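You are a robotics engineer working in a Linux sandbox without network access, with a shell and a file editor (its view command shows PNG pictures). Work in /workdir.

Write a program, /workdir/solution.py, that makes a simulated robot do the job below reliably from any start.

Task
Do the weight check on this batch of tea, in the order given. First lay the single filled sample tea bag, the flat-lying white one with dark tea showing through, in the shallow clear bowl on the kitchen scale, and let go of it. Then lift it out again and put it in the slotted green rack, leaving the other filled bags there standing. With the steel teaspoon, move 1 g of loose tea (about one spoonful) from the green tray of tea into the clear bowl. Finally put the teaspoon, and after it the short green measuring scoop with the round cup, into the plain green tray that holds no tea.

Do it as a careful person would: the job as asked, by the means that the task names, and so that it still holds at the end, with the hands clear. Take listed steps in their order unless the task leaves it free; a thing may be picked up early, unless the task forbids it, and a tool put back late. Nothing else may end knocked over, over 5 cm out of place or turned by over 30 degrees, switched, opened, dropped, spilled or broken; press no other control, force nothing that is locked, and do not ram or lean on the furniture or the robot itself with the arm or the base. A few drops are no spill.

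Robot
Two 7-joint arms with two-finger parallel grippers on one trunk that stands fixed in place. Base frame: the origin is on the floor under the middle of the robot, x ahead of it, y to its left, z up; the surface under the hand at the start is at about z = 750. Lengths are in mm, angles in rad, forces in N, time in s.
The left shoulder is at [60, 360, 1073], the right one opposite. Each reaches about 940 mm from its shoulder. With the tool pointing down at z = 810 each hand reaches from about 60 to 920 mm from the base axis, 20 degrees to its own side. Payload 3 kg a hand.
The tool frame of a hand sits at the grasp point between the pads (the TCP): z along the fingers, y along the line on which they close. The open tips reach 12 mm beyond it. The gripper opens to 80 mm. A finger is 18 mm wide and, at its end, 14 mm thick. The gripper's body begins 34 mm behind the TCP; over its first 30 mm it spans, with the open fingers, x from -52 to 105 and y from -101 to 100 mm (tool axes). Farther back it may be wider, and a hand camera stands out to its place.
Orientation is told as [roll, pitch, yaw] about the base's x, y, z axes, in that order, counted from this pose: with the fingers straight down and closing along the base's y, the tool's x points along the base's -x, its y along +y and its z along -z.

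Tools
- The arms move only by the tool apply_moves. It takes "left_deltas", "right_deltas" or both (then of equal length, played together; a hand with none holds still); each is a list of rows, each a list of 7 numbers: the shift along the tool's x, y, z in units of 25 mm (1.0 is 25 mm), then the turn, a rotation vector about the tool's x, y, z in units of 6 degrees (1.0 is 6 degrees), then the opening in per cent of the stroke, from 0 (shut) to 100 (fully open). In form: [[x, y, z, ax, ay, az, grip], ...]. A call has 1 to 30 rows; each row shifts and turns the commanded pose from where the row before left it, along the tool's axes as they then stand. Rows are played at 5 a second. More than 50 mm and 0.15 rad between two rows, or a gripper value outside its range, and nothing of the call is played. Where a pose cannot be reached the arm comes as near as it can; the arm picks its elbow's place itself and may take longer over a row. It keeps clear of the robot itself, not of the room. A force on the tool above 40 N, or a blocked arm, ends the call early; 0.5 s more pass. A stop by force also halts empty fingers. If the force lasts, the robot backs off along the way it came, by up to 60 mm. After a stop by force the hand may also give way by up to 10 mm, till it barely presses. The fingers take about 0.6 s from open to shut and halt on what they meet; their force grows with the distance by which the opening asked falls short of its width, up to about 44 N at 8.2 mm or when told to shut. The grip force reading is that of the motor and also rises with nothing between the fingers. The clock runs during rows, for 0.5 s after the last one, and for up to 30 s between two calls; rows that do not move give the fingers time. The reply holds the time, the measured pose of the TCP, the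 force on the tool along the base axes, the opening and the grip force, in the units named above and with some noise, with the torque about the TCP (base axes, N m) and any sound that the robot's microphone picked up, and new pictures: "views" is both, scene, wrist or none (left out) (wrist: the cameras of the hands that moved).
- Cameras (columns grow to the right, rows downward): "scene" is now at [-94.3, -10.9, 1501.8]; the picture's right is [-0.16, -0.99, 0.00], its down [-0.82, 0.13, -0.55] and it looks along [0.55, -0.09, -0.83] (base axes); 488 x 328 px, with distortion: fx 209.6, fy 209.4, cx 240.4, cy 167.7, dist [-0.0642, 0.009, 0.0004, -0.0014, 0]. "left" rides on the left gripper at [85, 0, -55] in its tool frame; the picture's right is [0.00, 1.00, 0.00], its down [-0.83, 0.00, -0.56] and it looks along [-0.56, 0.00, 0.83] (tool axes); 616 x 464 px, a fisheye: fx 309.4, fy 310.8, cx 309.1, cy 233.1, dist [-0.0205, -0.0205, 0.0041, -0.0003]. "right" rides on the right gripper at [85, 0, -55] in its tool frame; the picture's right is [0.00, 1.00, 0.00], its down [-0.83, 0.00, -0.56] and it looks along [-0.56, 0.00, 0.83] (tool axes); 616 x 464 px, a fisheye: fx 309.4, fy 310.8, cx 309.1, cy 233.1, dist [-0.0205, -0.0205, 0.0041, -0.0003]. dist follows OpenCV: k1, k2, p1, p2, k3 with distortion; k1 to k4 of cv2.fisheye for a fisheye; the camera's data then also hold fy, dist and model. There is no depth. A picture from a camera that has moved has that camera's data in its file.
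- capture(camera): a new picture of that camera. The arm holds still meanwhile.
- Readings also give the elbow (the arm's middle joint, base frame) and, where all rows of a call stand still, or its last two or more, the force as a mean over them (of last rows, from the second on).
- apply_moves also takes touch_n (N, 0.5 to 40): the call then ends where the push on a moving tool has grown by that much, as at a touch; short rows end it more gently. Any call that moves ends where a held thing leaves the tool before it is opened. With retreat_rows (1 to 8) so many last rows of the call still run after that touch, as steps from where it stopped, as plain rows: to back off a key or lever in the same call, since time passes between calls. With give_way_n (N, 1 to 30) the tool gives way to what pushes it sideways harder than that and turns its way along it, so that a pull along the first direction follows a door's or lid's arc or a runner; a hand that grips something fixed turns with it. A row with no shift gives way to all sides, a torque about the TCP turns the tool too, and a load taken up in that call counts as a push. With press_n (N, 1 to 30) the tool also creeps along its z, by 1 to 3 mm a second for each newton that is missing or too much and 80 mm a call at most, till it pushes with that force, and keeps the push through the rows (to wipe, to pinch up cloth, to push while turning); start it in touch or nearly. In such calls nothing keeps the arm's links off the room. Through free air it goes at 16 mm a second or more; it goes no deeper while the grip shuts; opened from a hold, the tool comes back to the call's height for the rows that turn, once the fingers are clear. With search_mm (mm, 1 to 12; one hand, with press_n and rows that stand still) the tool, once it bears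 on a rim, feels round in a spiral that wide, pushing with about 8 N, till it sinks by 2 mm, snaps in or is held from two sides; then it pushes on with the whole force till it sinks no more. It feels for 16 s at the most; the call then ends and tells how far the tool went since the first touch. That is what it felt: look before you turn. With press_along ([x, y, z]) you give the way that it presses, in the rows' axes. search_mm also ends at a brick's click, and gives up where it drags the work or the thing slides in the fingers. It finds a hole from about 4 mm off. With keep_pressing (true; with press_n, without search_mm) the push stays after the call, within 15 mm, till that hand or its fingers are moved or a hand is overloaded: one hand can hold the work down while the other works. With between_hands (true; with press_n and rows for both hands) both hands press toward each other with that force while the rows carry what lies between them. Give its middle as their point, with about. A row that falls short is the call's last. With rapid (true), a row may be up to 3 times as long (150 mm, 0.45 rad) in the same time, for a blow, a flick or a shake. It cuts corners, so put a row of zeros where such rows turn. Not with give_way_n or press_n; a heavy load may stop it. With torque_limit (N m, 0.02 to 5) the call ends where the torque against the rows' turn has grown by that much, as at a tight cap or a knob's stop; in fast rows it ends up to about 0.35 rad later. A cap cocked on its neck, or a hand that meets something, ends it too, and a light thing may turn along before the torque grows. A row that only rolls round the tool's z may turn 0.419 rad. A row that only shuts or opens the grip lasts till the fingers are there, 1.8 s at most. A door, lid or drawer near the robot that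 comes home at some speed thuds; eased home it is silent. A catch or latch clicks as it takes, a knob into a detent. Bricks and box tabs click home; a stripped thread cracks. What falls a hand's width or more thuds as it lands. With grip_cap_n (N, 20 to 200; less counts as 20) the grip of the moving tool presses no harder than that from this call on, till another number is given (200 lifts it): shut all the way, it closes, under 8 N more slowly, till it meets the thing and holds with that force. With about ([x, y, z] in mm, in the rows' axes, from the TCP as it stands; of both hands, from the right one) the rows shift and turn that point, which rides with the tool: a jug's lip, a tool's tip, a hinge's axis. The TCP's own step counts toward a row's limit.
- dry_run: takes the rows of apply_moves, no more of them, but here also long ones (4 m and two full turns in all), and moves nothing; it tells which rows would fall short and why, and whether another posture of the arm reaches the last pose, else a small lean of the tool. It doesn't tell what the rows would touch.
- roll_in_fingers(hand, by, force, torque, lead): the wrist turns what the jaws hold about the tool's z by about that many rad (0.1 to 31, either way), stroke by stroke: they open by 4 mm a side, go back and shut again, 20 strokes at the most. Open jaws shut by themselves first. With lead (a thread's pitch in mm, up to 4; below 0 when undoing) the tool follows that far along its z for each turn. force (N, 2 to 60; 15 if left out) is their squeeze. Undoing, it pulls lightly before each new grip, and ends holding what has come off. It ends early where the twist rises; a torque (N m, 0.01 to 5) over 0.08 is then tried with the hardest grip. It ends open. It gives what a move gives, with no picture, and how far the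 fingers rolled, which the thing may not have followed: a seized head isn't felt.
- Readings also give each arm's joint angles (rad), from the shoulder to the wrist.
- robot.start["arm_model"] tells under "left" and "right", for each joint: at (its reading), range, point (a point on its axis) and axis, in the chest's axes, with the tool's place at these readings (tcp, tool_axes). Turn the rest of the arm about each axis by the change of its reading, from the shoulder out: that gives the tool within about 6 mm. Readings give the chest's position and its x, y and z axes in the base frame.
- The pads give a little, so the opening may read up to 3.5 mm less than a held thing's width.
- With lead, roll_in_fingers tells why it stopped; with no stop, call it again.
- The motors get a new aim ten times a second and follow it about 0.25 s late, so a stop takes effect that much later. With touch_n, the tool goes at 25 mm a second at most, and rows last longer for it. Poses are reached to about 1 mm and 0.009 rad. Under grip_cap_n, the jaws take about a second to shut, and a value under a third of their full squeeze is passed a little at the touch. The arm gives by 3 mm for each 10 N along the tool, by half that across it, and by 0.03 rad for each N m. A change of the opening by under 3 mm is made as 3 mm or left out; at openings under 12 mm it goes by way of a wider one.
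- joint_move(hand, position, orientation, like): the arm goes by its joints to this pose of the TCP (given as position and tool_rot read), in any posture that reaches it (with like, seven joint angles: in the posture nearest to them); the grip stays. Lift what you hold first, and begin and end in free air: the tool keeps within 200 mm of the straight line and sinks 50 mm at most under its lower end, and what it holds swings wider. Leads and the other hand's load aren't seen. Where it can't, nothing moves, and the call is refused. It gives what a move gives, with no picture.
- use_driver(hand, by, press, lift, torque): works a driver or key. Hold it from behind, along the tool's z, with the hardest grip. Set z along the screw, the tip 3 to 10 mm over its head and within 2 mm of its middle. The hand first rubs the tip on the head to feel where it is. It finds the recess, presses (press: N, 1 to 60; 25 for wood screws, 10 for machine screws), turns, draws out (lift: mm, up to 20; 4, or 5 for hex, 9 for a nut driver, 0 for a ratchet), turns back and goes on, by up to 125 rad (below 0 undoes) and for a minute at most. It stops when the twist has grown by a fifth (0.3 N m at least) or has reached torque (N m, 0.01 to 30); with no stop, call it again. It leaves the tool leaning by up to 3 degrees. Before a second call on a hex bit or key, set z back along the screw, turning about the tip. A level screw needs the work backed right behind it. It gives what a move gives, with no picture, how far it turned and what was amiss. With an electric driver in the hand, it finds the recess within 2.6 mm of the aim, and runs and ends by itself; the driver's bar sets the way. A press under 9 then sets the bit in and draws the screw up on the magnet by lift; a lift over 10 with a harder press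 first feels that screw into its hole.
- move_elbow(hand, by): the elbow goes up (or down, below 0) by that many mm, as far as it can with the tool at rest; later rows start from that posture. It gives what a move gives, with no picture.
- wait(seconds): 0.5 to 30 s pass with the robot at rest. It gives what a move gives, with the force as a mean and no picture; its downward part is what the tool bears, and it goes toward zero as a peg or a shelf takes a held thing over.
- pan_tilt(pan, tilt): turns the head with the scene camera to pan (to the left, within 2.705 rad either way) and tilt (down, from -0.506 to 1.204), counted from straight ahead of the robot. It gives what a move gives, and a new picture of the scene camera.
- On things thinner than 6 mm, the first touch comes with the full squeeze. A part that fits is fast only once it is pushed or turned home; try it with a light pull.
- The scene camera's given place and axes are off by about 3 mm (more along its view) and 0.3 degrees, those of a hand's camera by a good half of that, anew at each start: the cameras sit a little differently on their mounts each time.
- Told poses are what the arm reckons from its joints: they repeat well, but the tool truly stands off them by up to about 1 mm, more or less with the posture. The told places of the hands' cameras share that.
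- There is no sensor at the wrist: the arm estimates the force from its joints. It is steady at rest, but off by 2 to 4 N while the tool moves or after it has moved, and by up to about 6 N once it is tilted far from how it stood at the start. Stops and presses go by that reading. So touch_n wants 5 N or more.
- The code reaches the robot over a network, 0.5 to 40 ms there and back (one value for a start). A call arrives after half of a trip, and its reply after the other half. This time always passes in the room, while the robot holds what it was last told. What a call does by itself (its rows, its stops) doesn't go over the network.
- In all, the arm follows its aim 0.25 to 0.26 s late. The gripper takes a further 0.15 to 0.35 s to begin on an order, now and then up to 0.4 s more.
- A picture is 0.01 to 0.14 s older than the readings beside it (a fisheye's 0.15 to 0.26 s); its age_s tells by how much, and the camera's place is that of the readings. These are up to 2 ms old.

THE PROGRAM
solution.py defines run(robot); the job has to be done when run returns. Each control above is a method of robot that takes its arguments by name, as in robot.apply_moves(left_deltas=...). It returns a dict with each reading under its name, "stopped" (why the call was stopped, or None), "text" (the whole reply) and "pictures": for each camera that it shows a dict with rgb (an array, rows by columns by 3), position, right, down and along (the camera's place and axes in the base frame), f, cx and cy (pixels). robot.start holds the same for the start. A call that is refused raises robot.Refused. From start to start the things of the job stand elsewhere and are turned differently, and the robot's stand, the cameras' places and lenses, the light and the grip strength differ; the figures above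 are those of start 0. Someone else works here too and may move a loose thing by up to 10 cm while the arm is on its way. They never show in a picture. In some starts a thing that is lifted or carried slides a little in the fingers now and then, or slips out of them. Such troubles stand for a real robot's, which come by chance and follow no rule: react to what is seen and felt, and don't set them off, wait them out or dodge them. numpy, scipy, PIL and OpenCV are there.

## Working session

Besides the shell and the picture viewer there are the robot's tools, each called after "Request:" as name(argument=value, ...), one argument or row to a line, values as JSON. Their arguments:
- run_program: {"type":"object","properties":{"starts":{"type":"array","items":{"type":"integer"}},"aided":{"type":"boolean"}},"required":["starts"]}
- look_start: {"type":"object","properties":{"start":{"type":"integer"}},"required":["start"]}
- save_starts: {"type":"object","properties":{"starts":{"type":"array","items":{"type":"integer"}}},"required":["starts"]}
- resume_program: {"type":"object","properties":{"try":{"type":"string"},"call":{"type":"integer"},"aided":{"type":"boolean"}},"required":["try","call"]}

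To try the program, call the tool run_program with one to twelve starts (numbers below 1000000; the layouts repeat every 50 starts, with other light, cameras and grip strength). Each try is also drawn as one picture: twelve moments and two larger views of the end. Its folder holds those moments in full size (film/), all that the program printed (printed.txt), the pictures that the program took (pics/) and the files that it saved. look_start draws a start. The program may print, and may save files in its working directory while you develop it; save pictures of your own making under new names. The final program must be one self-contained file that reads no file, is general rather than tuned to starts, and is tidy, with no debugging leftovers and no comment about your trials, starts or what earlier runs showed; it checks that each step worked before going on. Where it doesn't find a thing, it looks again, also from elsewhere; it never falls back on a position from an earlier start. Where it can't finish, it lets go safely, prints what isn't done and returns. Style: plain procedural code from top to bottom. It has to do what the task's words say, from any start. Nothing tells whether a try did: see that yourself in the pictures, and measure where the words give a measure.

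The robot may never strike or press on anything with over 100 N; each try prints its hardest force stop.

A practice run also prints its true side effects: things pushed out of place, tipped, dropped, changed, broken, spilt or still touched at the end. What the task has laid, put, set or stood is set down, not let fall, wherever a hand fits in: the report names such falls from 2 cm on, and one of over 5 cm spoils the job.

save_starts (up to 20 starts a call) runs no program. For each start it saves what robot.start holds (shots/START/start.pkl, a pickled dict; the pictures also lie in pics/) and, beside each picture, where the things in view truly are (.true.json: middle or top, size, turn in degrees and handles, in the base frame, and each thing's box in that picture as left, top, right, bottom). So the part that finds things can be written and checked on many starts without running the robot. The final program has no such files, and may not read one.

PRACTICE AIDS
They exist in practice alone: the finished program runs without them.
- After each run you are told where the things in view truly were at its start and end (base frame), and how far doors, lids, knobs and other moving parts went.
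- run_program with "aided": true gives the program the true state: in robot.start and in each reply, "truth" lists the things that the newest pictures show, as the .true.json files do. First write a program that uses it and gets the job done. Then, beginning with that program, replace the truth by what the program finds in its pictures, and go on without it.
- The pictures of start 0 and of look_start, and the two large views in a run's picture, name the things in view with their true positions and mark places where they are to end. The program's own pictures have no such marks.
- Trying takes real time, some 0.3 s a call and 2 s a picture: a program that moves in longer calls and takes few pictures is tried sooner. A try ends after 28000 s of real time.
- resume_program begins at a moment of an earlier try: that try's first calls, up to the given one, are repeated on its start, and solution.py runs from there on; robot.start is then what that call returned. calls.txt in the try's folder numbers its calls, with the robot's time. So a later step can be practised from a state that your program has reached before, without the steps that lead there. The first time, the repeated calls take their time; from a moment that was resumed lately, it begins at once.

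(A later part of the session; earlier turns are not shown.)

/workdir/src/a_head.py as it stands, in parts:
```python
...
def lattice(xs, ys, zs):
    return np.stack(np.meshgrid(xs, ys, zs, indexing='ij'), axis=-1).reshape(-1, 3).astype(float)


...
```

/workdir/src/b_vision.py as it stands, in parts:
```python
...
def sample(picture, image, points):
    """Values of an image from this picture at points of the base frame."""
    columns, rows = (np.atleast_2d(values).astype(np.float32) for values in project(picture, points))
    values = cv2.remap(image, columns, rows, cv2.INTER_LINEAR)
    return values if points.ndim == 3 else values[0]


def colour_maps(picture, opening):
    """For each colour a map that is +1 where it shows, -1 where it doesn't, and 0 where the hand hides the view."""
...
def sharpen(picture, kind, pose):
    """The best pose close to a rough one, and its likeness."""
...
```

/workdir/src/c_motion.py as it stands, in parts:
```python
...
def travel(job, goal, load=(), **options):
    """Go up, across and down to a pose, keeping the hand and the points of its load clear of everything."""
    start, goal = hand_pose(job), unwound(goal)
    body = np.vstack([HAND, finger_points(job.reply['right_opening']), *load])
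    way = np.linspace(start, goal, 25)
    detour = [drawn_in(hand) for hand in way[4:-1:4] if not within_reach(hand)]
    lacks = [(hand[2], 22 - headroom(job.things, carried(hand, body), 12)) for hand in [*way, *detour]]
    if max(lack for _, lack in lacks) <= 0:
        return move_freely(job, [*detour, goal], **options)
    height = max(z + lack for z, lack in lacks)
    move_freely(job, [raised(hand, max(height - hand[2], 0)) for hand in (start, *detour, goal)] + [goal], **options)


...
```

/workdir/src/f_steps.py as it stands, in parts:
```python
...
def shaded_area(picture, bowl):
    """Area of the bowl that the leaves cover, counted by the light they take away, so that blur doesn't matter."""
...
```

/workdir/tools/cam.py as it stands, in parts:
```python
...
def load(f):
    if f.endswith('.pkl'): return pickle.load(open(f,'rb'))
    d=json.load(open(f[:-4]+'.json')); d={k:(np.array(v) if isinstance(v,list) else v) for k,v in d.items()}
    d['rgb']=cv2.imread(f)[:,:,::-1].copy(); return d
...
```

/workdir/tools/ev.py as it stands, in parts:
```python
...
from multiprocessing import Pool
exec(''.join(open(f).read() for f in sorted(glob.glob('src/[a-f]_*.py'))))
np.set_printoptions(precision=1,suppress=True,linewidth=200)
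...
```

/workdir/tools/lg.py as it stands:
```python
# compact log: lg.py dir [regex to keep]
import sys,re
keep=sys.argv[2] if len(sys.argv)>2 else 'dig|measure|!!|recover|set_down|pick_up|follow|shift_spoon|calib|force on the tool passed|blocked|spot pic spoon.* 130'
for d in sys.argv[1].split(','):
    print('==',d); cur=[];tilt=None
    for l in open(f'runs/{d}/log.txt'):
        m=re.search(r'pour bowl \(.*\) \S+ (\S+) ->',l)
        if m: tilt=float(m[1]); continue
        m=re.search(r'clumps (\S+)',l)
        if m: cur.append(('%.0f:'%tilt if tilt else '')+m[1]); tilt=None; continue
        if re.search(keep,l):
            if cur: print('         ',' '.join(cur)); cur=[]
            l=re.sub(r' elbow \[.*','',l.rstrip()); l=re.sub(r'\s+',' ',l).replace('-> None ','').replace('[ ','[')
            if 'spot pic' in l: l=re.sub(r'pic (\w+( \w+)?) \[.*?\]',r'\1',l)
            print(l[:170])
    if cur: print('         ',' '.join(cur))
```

Request:
run_program(
  starts=[0,11,13,14,16,17,18,19,12,10],
  aided=true,
)

```text
start 0: the program ran to its end; ended at 409 s after 254 calls; force stops 0; side effects: none; picture: runs/023_start0/film.png
truly, at the start (base frame, mm): sample tea bag middle [540.0, 117.0, 757.0], turned -90.0 degrees; weighing bowl middle [679.0, -264.0, 801.0], turned -90.0 degrees; slotted rack middle [751.0, 315.0, 781.0], turned -90.0 degrees; teaspoon middle [469.0, -115.0, 757.0], turned -93.0 degrees; tea tray middle [752.0, -80.0, 780.0], turned -88.0 degrees; bright green tray middle [741.0, 86.0, 780.0], turned -87.0 degrees; measuring scoop middle [485.0, -246.0, 763.0], turned 167.0 degrees; tare button middle [589.0, -251.0, 772.0], slid to -0.0 (shut 0.0, open 2.0); power button middle [595.0, -231.0, 772.0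], slid to -0.0 (shut 0.0, open 2.0); kitchen scale middle [656.0, -258.0, 766.0], turned -105.0 degrees; empty tea bag middle [716.0, -415.0, 797.0]; filled tea bag middle [653.0, 223.0, 825.0], turned -89.0 degrees; pink basket middle [697.0, -412.0, 786.0], turned -91.0 degrees; bag bundle middle [745.0, -414.0, 798.0], turned -91.0 degrees; empty tea bag middle [626.0, -402.0, 756.0]; empty tea bag middle [627.0, -406.0, 758.0]
truly, at the end (base frame, mm): sample tea bag middle [589.0, 254.0, 781.0]; weighing bowl middle [679.0, -264.0, 801.0], turned -90.0 degrees; slotted rack middle [751.0, 315.0, 781.0], turned -90.0 degrees; teaspoon middle [751.0, 60.0, 761.0], turned 3.0 degrees; tea tray middle [752.0, -80.0, 780.0], turned -88.0 degrees; bright green tray middle [741.0, 86.0, 780.0], turned -87.0 degrees; measuring scoop middle [659.0, 75.0, 767.0], turned -124.0 degrees; tare button middle [589.0, -251.0, 772.0], slid to -0.0 (shut 0.0, open 2.0); power button middle [595.0, -231.0, 772.0], slid to -0.0 (shut 0.0, open 2.0); kitchen scale middle [656.0, -258.0, 766.0], turned -105.0 degrees; empty tea bag middle [626.0, -402.0, 756.0]; empty tea bag middle [627.0, -406.0, 758.0]; empty tea bag middle [637.0, -416.0, 757.0]; pink basket middle [697.0, -412.0, 786.0], turned -91.0 degrees; empty tea bag middle [716.0, -415.0, 797.0]; bag bundle middle [745.0, -414.0, 798.0], turned -91.0 degrees
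truly, parts that move: tare button slides from 0 (shut) to 2 (open) mm: -0 at the start, -0 to -0 on the way, -0 at the end; power button slides from 0 (shut) to 2 (open) mm: -0 at the start, -0 to -0 on the way, -0 at the end
tea in the bowl: about 0.94 g
done

start 11: the program ran to its end; ended at 669 s after 395 calls; force stops 0; side effects: none; picture: runs/023_start11/film.png
truly, at the start (base frame, mm): sample tea bag middle [490.0, 67.0, 757.0], turned -90.0 degrees; weighing bowl middle [629.0, -314.0, 801.0], turned -90.0 degrees; slotted rack middle [701.0, 265.0, 781.0], turned -90.0 degrees; teaspoon middle [454.0, -58.0, 757.0], turned -48.0 degrees; tea tray middle [702.0, -130.0, 780.0], turned -89.0 degrees; bright green tray middle [691.0, 36.0, 780.0], turned -87.0 degrees; measuring scoop middle [447.0, -302.0, 763.0], turned -103.0 degrees; filled tea bag middle [603.0, 173.0, 825.0], turned -89.0 degrees; filled tea bag middle [623.0, 173.0, 825.0], turned -90.0 degrees; filled tea bag middle [640.0, 173.0, 824.0], turned -89.0 degrees; filled tea bag middle [657.0, 172.0, 826.0], turned -90.0 degrees; filled tea bag middle [610.0, 249.0, 825.0], turned -89.0 degrees; filled tea bag middle [678.0, 173.0, 825.0], turned -91.0 degrees; filled tea bag middle [627.0, 249.0, 826.0], turned -91.0 degrees; filled tea bag middle [695.0, 173.0, 825.0], turned -90.0 degrees; filled tea bag middle [648.0, 249.0, 824.0], turned -89.0 degrees
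truly, at the end (base frame, mm): sample tea bag middle [533.0, 223.0, 781.0]; weighing bowl middle [629.0, -315.0, 801.0], turned -90.0 degrees; slotted rack middle [701.0, 265.0, 781.0], turned -90.0 degrees; teaspoon middle [723.0, 11.0, 761.0], turned 2.0 degrees; tea tray middle [702.0, -130.0, 780.0], turned -89.0 degrees; bright green tray middle [691.0, 36.0, 780.0], turned -87.0 degrees; measuring scoop middle [629.0, 38.0, 767.0], turned 4.0 degrees; tare button middle [539.0, -301.0, 772.0], slid to -0.0 (shut 0.0, open 2.0); power button middle [545.0, -281.0, 772.0], slid to -0.0 (shut 0.0, open 2.0); kitchen scale middle [606.0, -308.0, 766.0], turned -105.0 degrees; empty tea bag middle [576.0, -452.0, 756.0]; empty tea bag middle [577.0, -457.0, 758.0]; empty tea bag middle [587.0, -466.0, 757.0]; empty tea bag middle [666.0, -466.0, 797.0]; pink basket middle [647.0, -463.0, 786.0], turned -91.0 degrees; bag bundle middle [695.0, -464.0, 798.0], turned -91.0 degrees
truly, parts that move: power button slides from 0 (shut) to 2 (open) mm: -0 at the start, -0 to -0 on the way, -0 at the end; tare button slides from 0 (shut) to 2 (open) mm: -0 at the start, -0 to -0 on the way, -0 at the end
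tea in the bowl: about 0.86 g
done

start 13: the program ran to its end; ended at 528 s after 329 calls; force stops 0; side effects: none; picture: runs/023_start13/film.png
truly, at the start (base frame, mm): sample tea bag middle [590.0, 67.0, 757.0], turned -90.0 degrees; weighing bowl middle [729.0, -314.0, 801.0], turned -90.0 degrees; slotted rack middle [801.0, 265.0, 781.0], turned -90.0 degrees; teaspoon middle [522.0, -157.0, 757.0], turned -83.0 degrees; tea tray middle [802.0, -130.0, 780.0], turned -89.0 degrees; bright green tray middle [791.0, 36.0, 780.0], turned -87.0 degrees; measuring scoop middle [537.0, -387.0, 763.0], turned 89.0 degrees; tare button middle [639.0, -301.0, 772.0], slid to -0.0 (shut 0.0, open 2.0); kitchen scale middle [706.0, -308.0, 766.0], turned -105.0 degrees; empty tea bag middle [677.0, -457.0, 758.0]; empty tea bag middle [687.0, -466.0, 757.0]; empty tea bag middle [766.0, -466.0, 797.0]; pink basket middle [747.0, -463.0, 786.0], turned -91.0 degrees; filled tea bag middle [703.0, 173.0, 825.0], turned -89.0 degrees; filled tea bag middle [723.0, 173.0, 825.0], turned -90.0 degrees; bag bundle middle [795.0, -464.0, 798.0], turned -91.0 degrees
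truly, at the end (base frame, mm): sample tea bag middle [632.0, 220.0, 781.0]; weighing bowl middle [729.0, -314.0, 801.0], turned -90.0 degrees; slotted rack middle [801.0, 265.0, 781.0], turned -90.0 degrees; teaspoon middle [776.0, 6.0, 761.0], turned 3.0 degrees; tea tray middle [802.0, -130.0, 780.0], turned -89.0 degrees; bright green tray middle [791.0, 36.0, 780.0], turned -87.0 degrees; measuring scoop middle [716.0, 29.0, 767.0], turned -14.0 degrees; kitchen scale middle [706.0, -308.0, 766.0], turned -105.0 degrees; empty tea bag middle [677.0, -457.0, 758.0]; empty tea bag middle [687.0, -466.0, 757.0]; pink basket middle [747.0, -463.0, 786.0], turned -91.0 degrees; empty tea bag middle [766.0, -466.0, 797.0]; bag bundle middle [795.0, -464.0, 798.0], turned -91.0 degrees
truly, parts that move: tare button slides from 0 (shut) to 2 (open) mm: -0 at the start, -0 to -0 on the way, -0 at the end; power button slides from 0 (shut) to 2 (open) mm: -0 at the start, -0 to -0 on the way, -0 at the end
dose_tea: stopped in row 6 (right hand): the held thing left the tool; the commanded pose is now the measured one
tea in the bowl: about 0.82 g
done

start 14: the program ran to its end; ended at 423 s after 270 calls; force stops 0; side effects: none; picture: runs/023_start14/film.png
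truly, at the start (base frame, mm): sample tea bag middle [490.0, 117.0, 757.0], turned -90.0 degrees; weighing bowl middle [629.0, -264.0, 801.0], turned -90.0 degrees; slotted rack middle [701.0, 315.0, 781.0], turned -90.0 degrees; teaspoon middle [450.0, -13.0, 757.0], turned 143.0 degrees; tea tray middle [702.0, -80.0, 780.0], turned -88.0 degrees; bright green tray middle [691.0, 86.0, 780.0], turned -87.0 degrees; measuring scoop middle [446.0, -210.0, 763.0], turned 175.0 degrees; tare button middle [539.0, -251.0, 772.0], slid to -0.0 (shut 0.0, open 2.0); power button middle [545.0, -231.0, 772.0], slid to -0.0 (shut 0.0, open 2.0); kitchen scale middle [606.0, -258.0, 766.0], turned -105.0 degrees; filled tea bag middle [657.0, 222.0, 826.0], turned -90.0 degrees; filled tea bag middle [678.0, 223.0, 825.0], turned -91.0 degrees; filled tea bag middle [640.0, 223.0, 824.0], turned -89.0 degrees; filled tea bag middle [695.0, 223.0, 825.0], turned -90.0 degrees; filled tea bag middle [623.0, 224.0, 825.0], turned -90.0 degrees; filled tea bag middle [717.0, 224.0, 824.0], turned -91.0 degrees
truly, at the end (base frame, mm): sample tea bag middle [532.0, 272.0, 782.0]; weighing bowl middle [629.0, -264.0, 801.0], turned -90.0 degrees; slotted rack middle [701.0, 315.0, 781.0], turned -90.0 degrees; teaspoon middle [719.0, 61.0, 761.0], turned 4.0 degrees; tea tray middle [702.0, -80.0, 780.0], turned -88.0 degrees; bright green tray middle [691.0, 86.0, 780.0], turned -87.0 degrees; measuring scoop middle [607.0, 76.0, 767.0], turned -130.0 degrees; tare button middle [539.0, -251.0, 772.0], slid to -0.0 (shut 0.0, open 2.0); power button middle [545.0, -231.0, 772.0], slid to -0.0 (shut 0.0, open 2.0); kitchen scale middle [606.0, -258.0, 766.0], turned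 -105.0 degrees; empty tea bag middle [576.0, -402.0, 756.0]; empty tea bag middle [577.0, -406.0, 758.0]; empty tea bag middle [587.0, -416.0, 757.0]; empty tea bag middle [666.0, -415.0, 797.0]; pink basket middle [647.0, -412.0, 786.0], turned -91.0 degrees; bag bundle middle [695.0, -414.0, 798.0], turned -91.0 degrees
truly, parts that move: tare button slides from 0 (shut) to 2 (open) mm: -0 at the start, -0 to -0 on the way, -0 at the end; power button slides from 0 (shut) to 2 (open) mm: -0 at the start, -0 to -0 on the way, -0 at the end
tea in the bowl: about 0.92 g
done

start 16: the program ran to its end; ended at 459 s after 279 calls; force stops 0; side effects: none; picture: runs/023_start16/film.png
truly, at the start (base frame, mm): sample tea bag middle [490.0, 67.0, 757.0], turned -90.0 degrees; weighing bowl middle [629.0, -314.0, 801.0], turned -90.0 degrees; slotted rack middle [701.0, 265.0, 781.0], turned -90.0 degrees; teaspoon middle [444.0, -133.0, 757.0], turned -173.0 degrees; tea tray middle [702.0, -130.0, 780.0], turned -88.0 degrees; bright green tray middle [691.0, 36.0, 780.0], turned -87.0 degrees; measuring scoop middle [450.0, -332.0, 763.0], turned -90.0 degrees; filled tea bag middle [623.0, 174.0, 825.0], turned -90.0 degrees; filled tea bag middle [603.0, 173.0, 825.0], turned -89.0 degrees; filled tea bag middle [640.0, 173.0, 824.0], turned -89.0 degrees; filled tea bag middle [657.0, 172.0, 826.0], turned -90.0 degrees; filled tea bag middle [678.0, 173.0, 825.0], turned -91.0 degrees; filled tea bag middle [695.0, 173.0, 825.0], turned -90.0 degrees; filled tea bag middle [717.0, 174.0, 824.0], turned -91.0 degrees; filled tea bag middle [610.0, 250.0, 825.0], turned -89.0 degrees; filled tea bag middle [627.0, 249.0,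 826.0], turned -91.0 degrees
truly, at the end (base frame, mm): sample tea bag middle [546.0, 223.0, 781.0]; weighing bowl middle [629.0, -314.0, 801.0], turned -90.0 degrees; slotted rack middle [701.0, 266.0, 781.0], turned -90.0 degrees; teaspoon middle [722.0, 12.0, 761.0], turned 3.0 degrees; tea tray middle [702.0, -130.0, 780.0], turned -88.0 degrees; bright green tray middle [691.0, 36.0, 780.0], turned -87.0 degrees; measuring scoop middle [628.0, 37.0, 767.0], turned 2.0 degrees; tare button middle [539.0, -301.0, 772.0], slid to -0.0 (shut 0.0, open 2.0); power button middle [545.0, -281.0, 772.0], slid to -0.0 (shut 0.0, open 2.0); kitchen scale middle [606.0, -308.0, 766.0], turned -105.0 degrees; empty tea bag middle [576.0, -452.0, 756.0]; empty tea bag middle [577.0, -456.0, 758.0]; empty tea bag middle [587.0, -466.0, 757.0]; empty tea bag middle [666.0, -465.0, 797.0]; pink basket middle [647.0, -462.0, 786.0], turned -91.0 degrees; bag bundle middle [695.0, -464.0, 798.0], turned -91.0 degrees
truly, parts that move: tare button slides from 0 (shut) to 2 (open) mm: -0 at the start, -0 to -0 on the way, -0 at the end; power button slides from 0 (shut) to 2 (open) mm: -0 at the start, -0 to -0 on the way, -0 at the end
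tea in the bowl: about 0.85 g
done

start 17: the program ran to its end; ended at 354 s after 212 calls; force stops 0; side effects: none; picture: runs/023_start17/film.png
truly, at the start (base frame, mm): sample tea bag middle [540.0, 117.0, 757.0], turned -90.0 degrees; weighing bowl middle [679.0, -264.0, 801.0], turned -90.0 degrees; slotted rack middle [751.0, 315.0, 781.0], turned -90.0 degrees; teaspoon middle [505.0, -158.0, 757.0], turned 86.0 degrees; tea tray middle [752.0, -80.0, 780.0], turned -88.0 degrees; bright green tray middle [741.0, 86.0, 780.0], turned -87.0 degrees; measuring scoop middle [478.0, -450.0, 763.0], turned -51.0 degrees; filled tea bag middle [653.0, 223.0, 825.0], turned -89.0 degrees; filled tea bag middle [673.0, 224.0, 825.0], turned -90.0 degrees; tare button middle [589.0, -251.0, 772.0], slid to -0.0 (shut 0.0, open 2.0); filled tea bag middle [690.0, 223.0, 824.0], turned -89.0 degrees; power button middle [595.0, -231.0, 772.0], slid to -0.0 (shut 0.0, open 2.0); filled tea bag middle [707.0, 222.0, 826.0], turned -90.0 degrees; filled tea bag middle [660.0, 300.0, 825.0], turned -89.0 degrees; filled tea bag middle [728.0, 223.0, 825.0], turned -91.0 degrees; filled tea bag middle [677.0, 299.0, 826.0], turned -91.0 degrees
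truly, at the end (base frame, mm): sample tea bag middle [584.0, 262.0, 781.0]; weighing bowl middle [679.0, -264.0, 801.0], turned -90.0 degrees; slotted rack middle [751.0, 315.0, 781.0], turned -90.0 degrees; teaspoon middle [770.0, 64.0, 761.0], turned 3.0 degrees; tea tray middle [752.0, -80.0, 780.0], turned -88.0 degrees; bright green tray middle [741.0, 86.0, 780.0], turned -87.0 degrees; measuring scoop middle [676.0, 86.0, 767.0], turned 21.0 degrees; tare button middle [589.0, -251.0, 772.0], slid to -0.0 (shut 0.0, open 2.0); power button middle [595.0, -231.0, 772.0], slid to -0.0 (shut 0.0, open 2.0); kitchen scale middle [656.0, -258.0, 766.0], turned -105.0 degrees; empty tea bag middle [626.0, -402.0, 756.0]; empty tea bag middle [627.0, -406.0, 758.0]; empty tea bag middle [637.0, -416.0, 757.0]; pink basket middle [697.0, -412.0, 786.0], turned -91.0 degrees; empty tea bag middle [716.0, -415.0, 797.0]; bag bundle middle [745.0, -414.0, 798.0], turned -91.0 degrees
truly, parts that move: tare button slides from 0 (shut) to 2 (open) mm: -0 at the start, -0 to -0 on the way, -0 at the end; power button slides from 0 (shut) to 2 (open) mm: -0 at the start, -0 to -0 on the way, -0 at the end
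tea in the bowl: about 0.81 g
done

start 18: the program ran to its end; ended at 465 s after 283 calls; force stops 0; side effects: none; picture: runs/023_start18/film.png
truly, at the start (base frame, mm): sample tea bag middle [490.0, 17.0, 757.0], turned -90.0 degrees; weighing bowl middle [629.0, -364.0, 801.0], turned -90.0 degrees; slotted rack middle [701.0, 215.0, 781.0], turned -90.0 degrees; teaspoon middle [443.0, -277.0, 757.0], turned -104.0 degrees; tea tray middle [702.0, -180.0, 780.0], turned -88.0 degrees; bright green tray middle [691.0, -14.0, 780.0], turned -87.0 degrees; measuring scoop middle [439.0, -522.0, 763.0], turned -66.0 degrees; filled tea bag middle [603.0, 123.0, 825.0], turned -89.0 degrees; filled tea bag middle [623.0, 124.0, 825.0], turned -90.0 degrees; tare button middle [539.0, -351.0, 772.0], slid to -0.0 (shut 0.0, open 2.0); power button middle [545.0, -331.0, 772.0], slid to -0.0 (shut 0.0, open 2.0); filled tea bag middle [640.0, 123.0, 824.0], turned -89.0 degrees; filled tea bag middle [610.0, 200.0, 825.0], turned -89.0 degrees; kitchen scale middle [606.0, -358.0, 766.0], turned -105.0 degrees; filled tea bag middle [657.0, 122.0, 826.0], turned -90.0 degrees; filled tea bag middle [627.0, 199.0, 826.0], turned -91.0 degrees
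truly, at the end (base frame, mm): sample tea bag middle [545.0, 163.0, 782.0]; weighing bowl middle [629.0, -364.0, 801.0], turned -90.0 degrees; slotted rack middle [701.0, 216.0, 781.0], turned -90.0 degrees; teaspoon middle [722.0, -39.0, 761.0], turned 2.0 degrees; tea tray middle [702.0, -180.0, 780.0], turned -88.0 degrees; bright green tray middle [691.0, -14.0, 780.0], turned -87.0 degrees; measuring scoop middle [617.0, -20.0, 767.0], turned -12.0 degrees; power button middle [545.0, -331.0, 772.0], slid to -0.0 (shut 0.0, open 2.0); tare button middle [539.0, -351.0, 772.0], slid to -0.0 (shut 0.0, open 2.0); kitchen scale middle [606.0, -358.0, 766.0], turned -105.0 degrees; empty tea bag middle [577.0, -506.0, 758.0]; empty tea bag middle [587.0, -516.0, 757.0]; empty tea bag middle [666.0, -515.0, 797.0]; pink basket middle [647.0, -512.0, 786.0], turned -91.0 degrees; bag bundle middle [695.0, -514.0, 798.0], turned -91.0 degrees; filled tea bag middle [617.0, 274.0, 826.0], turned -89.0 degrees
truly, parts that move: tare button slides from 0 (shut) to 2 (open) mm: -0 at the start, -0 to -0 on the way, -0 at the end; power button slides from 0 (shut) to 2 (open) mm: -0 at the start, -0 to -0 on the way, -0 at the end
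tea in the bowl: about 0.80 g
done

start 19: the program ran to its end; ended at 357 s after 227 calls; force stops 0; side effects: none; picture: runs/023_start19/film.png
truly, at the start (base frame, mm): sample tea bag middle [590.0, 17.0, 757.0], turned -90.0 degrees; weighing bowl middle [729.0, -364.0, 801.0], turned -90.0 degrees; slotted rack middle [801.0, 215.0, 781.0], turned -90.0 degrees; teaspoon middle [543.0, -162.0, 757.0], turned 4.0 degrees; tea tray middle [802.0, -180.0, 780.0], turned -89.0 degrees; bright green tray middle [791.0, -14.0, 780.0], turned -87.0 degrees; measuring scoop middle [524.0, -323.0, 763.0], turned 109.0 degrees; tare button middle [639.0, -351.0, 772.0], slid to -0.0 (shut 0.0, open 2.0); power button middle [645.0, -331.0, 772.0], slid to -0.0 (shut 0.0, open 2.0); kitchen scale middle [706.0, -358.0, 766.0], turned -105.0 degrees; empty tea bag middle [676.0, -502.0, 756.0]; empty tea bag middle [677.0, -507.0, 758.0]; empty tea bag middle [766.0, -516.0, 797.0]; empty tea bag middle [676.0, -513.0, 755.0]; empty tea bag middle [687.0, -516.0, 757.0]; pink basket middle [747.0, -513.0, 786.0], turned -91.0 degrees
truly, at the end (base frame, mm): sample tea bag middle [644.0, 166.0, 781.0]; weighing bowl middle [729.0, -364.0, 801.0], turned -90.0 degrees; slotted rack middle [801.0, 215.0, 781.0], turned -90.0 degrees; teaspoon middle [801.0, -39.0, 761.0], turned 3.0 degrees; tea tray middle [802.0, -180.0, 780.0], turned -89.0 degrees; bright green tray middle [791.0, -14.0, 780.0], turned -87.0 degrees; measuring scoop middle [719.0, -4.0, 767.0], turned 75.0 degrees; kitchen scale middle [706.0, -358.0, 766.0], turned -105.0 degrees; empty tea bag middle [677.0, -507.0, 758.0]; empty tea bag middle [687.0, -516.0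, 757.0]; pink basket middle [747.0, -513.0, 786.0], turned -91.0 degrees; empty tea bag middle [766.0, -516.0, 797.0]
truly, parts that move: tare button slides from 0 (shut) to 2 (open) mm: -0 at the start, -0 to -0 on the way, -0 at the end; power button slides from 0 (shut) to 2 (open) mm: -0 at the start, -0 to -0 on the way, -0 at the end
tea in the bowl: about 1.08 g
done

start 12: the program ran to its end; ended at 616 s after 404 calls; force stops 0; side effects: none; picture: runs/023_start12/film.png
truly, at the start (base frame, mm): sample tea bag middle [590.0, 67.0, 757.0], turned -90.0 degrees; weighing bowl middle [729.0, -314.0, 801.0], turned -90.0 degrees; slotted rack middle [801.0, 265.0, 781.0], turned -90.0 degrees; teaspoon middle [582.0, -112.0, 757.0], turned -76.0 degrees; tea tray middle [802.0, -130.0, 780.0], turned -88.0 degrees; bright green tray middle [791.0, 36.0, 780.0], turned -87.0 degrees; measuring scoop middle [541.0, -479.0, 763.0], turned 101.0 degrees; tare button middle [639.0, -301.0, 772.0], slid to -0.0 (shut 0.0, open 2.0); power button middle [645.0, -281.0, 772.0], slid to -0.0 (shut 0.0, open 2.0); filled tea bag middle [703.0, 173.0, 825.0], turned -89.0 degrees; filled tea bag middle [723.0, 174.0, 825.0], turned -90.0 degrees; filled tea bag middle [710.0, 250.0, 825.0], turned -89.0 degrees; filled tea bag middle [740.0, 173.0, 824.0], turned -89.0 degrees; filled tea bag middle [727.0, 249.0, 826.0], turned -91.0 degrees; filled tea bag middle [757.0, 172.0, 826.0], turned -90.0 degrees; empty tea bag middle [676.0, -452.0, 756.0]
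truly, at the end (base frame, mm): sample tea bag middle [633.0, 226.0, 782.0]; weighing bowl middle [729.0, -314.0, 801.0], turned -90.0 degrees; slotted rack middle [801.0, 266.0, 781.0], turned -90.0 degrees; teaspoon middle [790.0, 10.0, 761.0], turned 2.0 degrees; tea tray middle [802.0, -130.0, 780.0], turned -89.0 degrees; bright green tray middle [791.0, 36.0, 780.0], turned -87.0 degrees; measuring scoop middle [705.0, 36.0, 767.0], turned 165.0 degrees; tare button middle [639.0, -301.0, 772.0], slid to -0.0 (shut 0.0, open 2.0); power button middle [645.0, -281.0, 772.0], slid to -0.0 (shut 0.0, open 2.0); kitchen scale middle [706.0, -308.0, 766.0], turned -105.0 degrees; empty tea bag middle [676.0, -452.0, 756.0]; empty tea bag middle [677.0, -456.0, 758.0]; empty tea bag middle [687.0, -466.0, 757.0]; pink basket middle [747.0, -462.0, 786.0], turned -91.0 degrees; empty tea bag middle [766.0, -465.0, 797.0]; bag bundle middle [795.0, -464.0, 798.0], turned -91.0 degrees
truly, parts that move: tare button slides from 0 (shut) to 2 (open) mm: -0 at the start, -0 to -0 on the way, -0 at the end; power button slides from 0 (shut) to 2 (open) mm: -0 at the start, -0 to -0 on the way, -0 at the end
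dose_tea: stopped in row 5 (right hand): the held thing left the tool; the commanded pose is now the measured one
dose_tea: stopped in row 6 (right hand): the held thing left the tool; the commanded pose is now the measured one
dose_tea: stopped in row 4 (right hand): the held thing left the tool; the commanded pose is now the measured one
dose_tea: stopped in row 5 (right hand): the held thing left the tool; the commanded pose is now the measured one
tea in the bowl: about 0.88 g
done

start 10: the program ran to its end; ended at 462 s after 281 calls; force stops 0; side effects: none; picture: runs/023_start10/film.png
truly, at the start (base frame, mm): sample tea bag middle [490.0, 117.0, 757.0], turned -90.0 degrees; weighing bowl middle [629.0, -264.0, 801.0], turned -90.0 degrees; slotted rack middle [701.0, 315.0, 781.0], turned -90.0 degrees; teaspoon middle [422.0, -78.0, 757.0], turned -85.0 degrees; tea tray middle [702.0, -80.0, 780.0], turned -89.0 degrees; bright green tray middle [691.0, 86.0, 780.0], turned -87.0 degrees; measuring scoop middle [431.0, -358.0, 763.0], turned -152.0 degrees; filled tea bag middle [603.0, 223.0, 825.0], turned -89.0 degrees; filled tea bag middle [623.0, 223.0, 825.0], turned -90.0 degrees; filled tea bag middle [640.0, 223.0, 824.0], turned -89.0 degrees; filled tea bag middle [657.0, 222.0, 826.0], turned -90.0 degrees; filled tea bag middle [678.0, 223.0, 825.0], turned -91.0 degrees; filled tea bag middle [695.0, 223.0, 825.0], turned -90.0 degrees; filled tea bag middle [717.0, 223.0, 824.0], turned -91.0 degrees; filled tea bag middle [610.0, 299.0, 825.0], turned -89.0 degrees; filled tea bag middle [627.0, 299.0, 826.0], turned -91.0 degrees
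truly, at the end (base frame, mm): sample tea bag middle [544.0, 266.0, 781.0]; weighing bowl middle [629.0, -265.0, 801.0], turned -90.0 degrees; slotted rack middle [701.0, 315.0, 781.0], turned -90.0 degrees; teaspoon middle [720.0, 62.0, 761.0], turned 2.0 degrees; tea tray middle [702.0, -80.0, 780.0], turned -89.0 degrees; bright green tray middle [691.0, 86.0, 780.0], turned -87.0 degrees; measuring scoop middle [608.0, 93.0, 767.0], turned 76.0 degrees; tare button middle [539.0, -251.0, 772.0], slid to -0.0 (shut 0.0, open 2.0); power button middle [545.0, -231.0, 772.0], slid to -0.0 (shut 0.0, open 2.0); kitchen scale middle [606.0, -258.0, 766.0], turned -105.0 degrees; empty tea bag middle [576.0, -402.0, 756.0]; empty tea bag middle [577.0, -407.0, 758.0]; empty tea bag middle [587.0, -417.0, 757.0]; empty tea bag middle [666.0, -416.0, 797.0]; pink basket middle [647.0, -413.0, 786.0], turned -91.0 degrees; bag bundle middle [695.0, -414.0, 798.0], turned -91.0 degrees
truly, parts that move: tare button slides from 0 (shut) to 2 (open) mm: -0 at the start, -0 to -0 on the way, -0 at the end; power button slides from 0 (shut) to 2 (open) mm: -0 at the start, -0 to -0 on the way, -0 at the end
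tea in the bowl: about 0.85 g
done
```

```bash
cd /workdir; cp solution.py dev/solution_run023_dbg.py
python3 tools/lg.py $(ls -d runs/023_* runs/019_* | sed 's/runs\///' | tr '\n' ',' | sed 's/,$//') 'dig|measure' | sed 's/measure_spoon -> //; s/ p[0-9]* truetilt.*open/ open/' | awk '/==/{printf "\n%s",$2; next} {gsub(/^ *[0-9.]+ dig/,"DIG"); gsub(/^ *[0-9.]+ \[/,"["); gsub(/^ +/,""); printf " | %s",$0}'; echo; cat tools/cnt.py
```

```text
019_start1 | [0.5 0.8 -2. ] open 6.0 | 0.0 | DIG 0 81 -> None | 24:0.9 36:1.9 41:6.1 44:6.0 47:6.1 49:6.0 52:6.1 55:6.1 58:6.0 61:8.6 62:11.5 | [5. 0.7 -2.4] open 6.0
019_start10 | [-0.9 0.3 -1.7] open 6.1 | 0.0 | DIG 0 81 -> None | 24:3.7 34:3.7 38:3.7 42:9.2 45:9.0 47:9.1 50:8.9 52:8.9 55:9.0 57:9.7 | [2.8 0.8 -0.2] open 5.7
019_start12 | [-0.5 0.3 17.7] open 5.8 | [0.6 4. 11.8] open 5.8 | 0.0 | DIG 0 81 -> None | 24:0.0 36:0.0 42:0.6 48:0.6 53:5.9 56:9.6 | [-5.5 24.1 -3.1] open 5.8 | [0.3 3.2 -3.4] open 5.8 | 377.4 pick_up scoop .. !! Mishap('stopped in row 5 (right hand): the held thing left the tool; the commanded pose is now the measured one')
019_start4 | [0.1 1.3 -1.2] open 5.9 | 0.0 | DIG 0 81 -> None | 24:0.0 36:0.0 42:3.6 46:3.6 50:3.5 55:3.6 59:3.5 62:7.6 | [2.8 2. -0.7] open 5.6 | DIG -30 71 -> None | 20:7.6 29:8.5 38:8.7 40:8.6 42:8.5 45:8.4 48:8.5 50:8.4 52:8.6 55:8.5 58:8.5 60:8.5 62:8.4 | [7.4 4.6 4.3] open 6.2 | [-0.6 1.9 0.9] open 6.2 | DIG 30 71 -> None | 20:10.8 | [-0.2 2. -0. ] open 5.9
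019_start5 | [0.7 0.2 -1.6] open 6.2 | 0.0 | DIG 0 81 -> None | 24:0.0 36:2.1 41:4.7 45:13.0 | [0.7 10.5 7.6] open 5.9 | [0.7 5.5 4.8] open 5.8
019_start6 | [0.2 1.1 -0.8] open 6.0 | 0.0 | DIG 0 81 -> None | 24:2.3 35:2.3 40:2.3 45:2.3 49:2.3 54:3.2 59:6.5 61:8.4 62:8.5 | [-1.4 10.6 0.9] open 5.6 | [-2. 3. -2.] open 5.6 | DIG -30 71 -> None | 20:8.5 29:9.8 | [-1.9 4.9 7.2] open 5.2
019_start8 | [-0. 0.8 7.8] open 6.0 | 0.0 | DIG 0 81 -> None | 24:0.7 36:1.7 41:1.7 46:1.7 51:3.8 55:3.8 59:3.8 62:10.9 | [3.5 0.6 3.8] open 6.0
019_start9 | [2. -1.4 -2. ] open 6.2 | 0.0 | DIG 0 81 -> None | 24:0.9 36:0.9 41:2.7 46:2.7 50:2.8 55:4.0 59:4.0 62:6.2 | [5. -0.9 -1.8] open 6.2 | DIG -30 71 -> None | 21:8.6 29:8.5 38:8.7 40:8.6 43:8.5 45:8.6 48:10.6 | [8.2 -0.9 -3. ] open 6.2 | [1.8 -0.5 -4. ] open 5.9
023_start0 | [0.1 0.9 -1.2] open 5.6 | 0.0 | DIG 0 81 -> None | 24:0.6 36:1.5 41:1.5 46:2.3 51:3.2 55:5.9 58:9.2 61:9.4 62:9.4 | [-2.8 11. 1.1] open 5.2 | [-0. 0.6 -1.4] open 5.9 | DIG -30 71 -> None | 20:11.2 | [-0.9 3.6 2.2] open 5.6
023_start10 | [-0.2 0.7 -1. ] open 6.1 | 0.0 | DIG 0 81 -> None | 24:2.7 35:3.6 39:3.6 43:3.7 47:3.6 51:3.6 56:4.7 59:4.7 62:4.7 | [3.8 1.1 -0.4] open 6.1 | DIG -30 77 -> None | 22:5.9 31:8.2 33:7.9 36:8.1 38:9.2 41:9.4 43:10.2 | [5.5 1.3 0.6] open 5.7
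023_start11 | [0.1 1. 0.1] open 6.2 | 0.0 | DIG 0 81 -> None | 24:0.9 36:1.0 41:1.0 47:1.0 52:1.0 58:1.0 62:1.0 | [3.1 1. -0.3] open 6.2 | DIG -30 77 -> None | 23:0.9 35:1.9 40:2.0 45:2.0 50:2.0 55:4.4 59:6.7 61:6.7 62:6.7 | [6.4 1.4 2.4] open 6.2 | DIG 30 71 -> None | 21:7.2 29:7.2 38:7.3 40:7.3 43:7.2 45:8.3 48:8.4 50:8.3 53:8.4 55:8.3 58:8.3 60:10.2 | [10.8 1.5 2.8] open 6.4 | [0.5 1. -0.3] open 6.2
023_start12 | 176.0 pick_up spoon .. !! Mishap('stopped in row 5 (right hand): the held thing left the tool; the commanded pose is now the measured one') | 176.0 shift_spoon pic !! Mishap('stopped in row 5 (right hand): the held thing left the tool; the commanded pose is now the measured one') | [-0.2 0.4 17.9] open 6.1 | 265.5 pick_up spoon .. !! Mishap('stopped in row 6 (right hand): the held thing left the tool; the commanded pose is now the measured one') | 350.2 pick_up spoon .. !! Mishap('stopped in row 4 (right hand): the held thing left the tool; the commanded pose is now the measured one') | 381.8 pick_up spoon .. !! Mishap('stopped in row 5 (right hand): the held thing left the tool; the commanded pose is now the measured one') | [-0.5 0.8 17.4] open 6.1 | [0.5 5.7 9.1] open 5.8 | 0.0 | DIG 0 81 -> None | 24:0.0 36:3.1 40:3.2 45:10.5 | [-0.6 13.2 8.3] open 5.8 | [0.2 3. -3.1] open 5.8
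023_start13 | 172.9 pick_up spoon .. !! Mishap('stopped in row 6 (right hand): the held thing left the tool; the commanded pose is now the measured one') | [-2.4 3.9 1.6] open 5.9 | 0.0 | DIG 0 81 -> None | 24:0.0 36:2.2 41:3.6 45:6.8 | [-23.7 31. -10.9] open 4.3 | [-2.2 6.4 6.3] open 5.3 | DIG -30 71 -> None | 21:6.7 29:6.6 38:8.7 40:8.6 43:8.6 45:8.4 48:9.8 | [-3.3 11.8 -6.5] open 5.6 | [-1.3 3.7 13.4] open 5.3
023_start14 | [0.9 -4.4 33.4] open 5.7 | [0.5 3. -19.5] open 5.2 | [0.1 0.2 0.2] open 6.1 | 0.0 | DIG 0 81 -> None | 24:3.4 34:5.3 38:5.1 41:5.2 44:6.8 47:11.0 | [0.9 4.9 2.8] open 5.5
023_start16 | [-0.7 1. -1.3] open 6.2 | 0.0 | DIG 0 81 -> None | 24:0.0 36:0.0 42:1.0 48:2.1 52:5.5 56:5.5 59:5.4 62:5.5 | [2.8 1. -1.6] open 6.2 | DIG -30 77 -> None | 21:5.5 30:5.4 34:5.5 37:5.5 40:5.4 43:5.4 47:6.4 50:10.1 | [6.1 1.1 -1.1] open 6.2
023_start17 | [0.1 0.7 -3.6] open 5.8 | 0.0 | DIG 0 81 -> None | 24:0.0 36:2.9 41:5.7 44:5.7 47:5.6 50:6.6 53:6.6 55:9.7 | [-2.3 9.6 -6.3] open 5.5
023_start18 | [0.1 0.2 -3.5] open 5.9 | 0.0 | DIG 0 81 -> None | 24:1.0 36:3.6 40:3.7 44:7.4 46:8.7 49:8.8 51:8.9 54:9.4 56:9.4 59:9.3 61:9.4 62:9.5 | [4.9 0.6 -2.6] open 5.7 | DIG -30 71 -> None | 20:9.6 | [5.2 0.9 -0.7] open 5.7
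023_start19 | [-0.9 0.4 -0.5] open 5.9 | 0.0 | DIG 0 81 -> None | 24:5.2 33:5.1 37:5.2 40:5.1 44:5.1 47:5.3 50:5.3 54:8.2 56:8.1 59:8.2 61:12.9 | [2.9 0.6 0.7] open 5.9
import sys; sys.path.insert(0,'tools')
from vt import *
ims=[]
for f in sys.argv[1:]:
    p=ld(f); b,sc=sharpen(p,'bowl',p['things']['bowl'])
    steps = np.arange(-76, 76.1, 0.5)
    points = lattice(steps, steps, [0]).reshape(len(steps), len(steps), 3)
    radius = np.hypot(points[..., 0], points[..., 1])
    points[..., 2] = np.interp(radius, [45, 60, 70, 79], [37, 44, 55, 70])
    rgb=sample(p,p['rgb'],points+b[:3])
    light = sample(p, p['rgb'].mean(axis=2).astype(np.float32), points + b[:3])
    blank = cv2.medianBlur(cv2.morphologyEx(light, cv2.MORPH_CLOSE, np.ones((45, 45))).astype(np.uint8), 21) + 1.0
    darkness = ramp(light / blank, 0.85, 0.4) * (radius < 72)
    n, blobs,st,cen = cv2.connectedComponentsWithStats((darkness > 0.1).astype(np.uint8))
    areas = np.bincount(blobs.ravel(), darkness.ravel()) / 4
    im=rgb[...,::-1].copy()
    for i in range(1,n):
        if areas[i]>4: cv2.putText(im,'%.0f/%.1f'%(areas[i],darkness[blobs==i].max()),(int(cen[i][0])-10,int(cen[i][1])-8),0,0.35,(0,0,255),1)
    cv2.putText(im,f[9:-17],(2,14),0,0.5,(255,0,0),1); ims.append(im)
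while len(ims)%5: ims.append(ims[0]*0)
cv2.imwrite('view/a.png',np.vstack([np.hstack(ims[i:i+5]) for i in range(0,len(ims),5)]))
```

```bash
cd /workdir; cat > tools/fin.py <<'E'
# fin.py dirs: rectified bowl at the last weigh_by_eye, with the area count
import sys,glob,pickle
exec(''.join(open(f).read() for f in sorted(glob.glob('src/[a-f]_*.py'))))
ims=[]
for d in sys.argv[1:]:
    p=pickle.load(open(sorted(glob.glob(d+'/p*_weigh_by_eye.pkl'))[-1],'rb')); p['maps']=colour_maps(p,p['last']['right_opening'])
    b,sc=sharpen(p,'bowl',p['things']['bowl'])
    steps = np.arange(-66, 66, 0.4)
    points = lattice(steps, steps, [0]).reshape(len(steps), len(steps), 3)
    points[..., 2] = np.interp(np.hypot(points[..., 0], points[..., 1]), [45, 60, 70, 79], [37, 44, 55, 70])
    im=sample(p,p['rgb'],points+b[:3])[...,::-1].copy()
    cv2.putText(im,'%s %.1f'%(d[5:],shaded_area(p,b)/40),(2,14),0,0.5,(255,0,0),1); ims.append(im)
while len(ims)%5: ims.append(ims[0]*0)
cv2.imwrite('view/a.png',np.vstack([np.hstack(ims[i:i+5]) for i in range(0,len(ims),5)]))
E
python3 tools/fin.py runs/023_*
```

```text
(no output)
```

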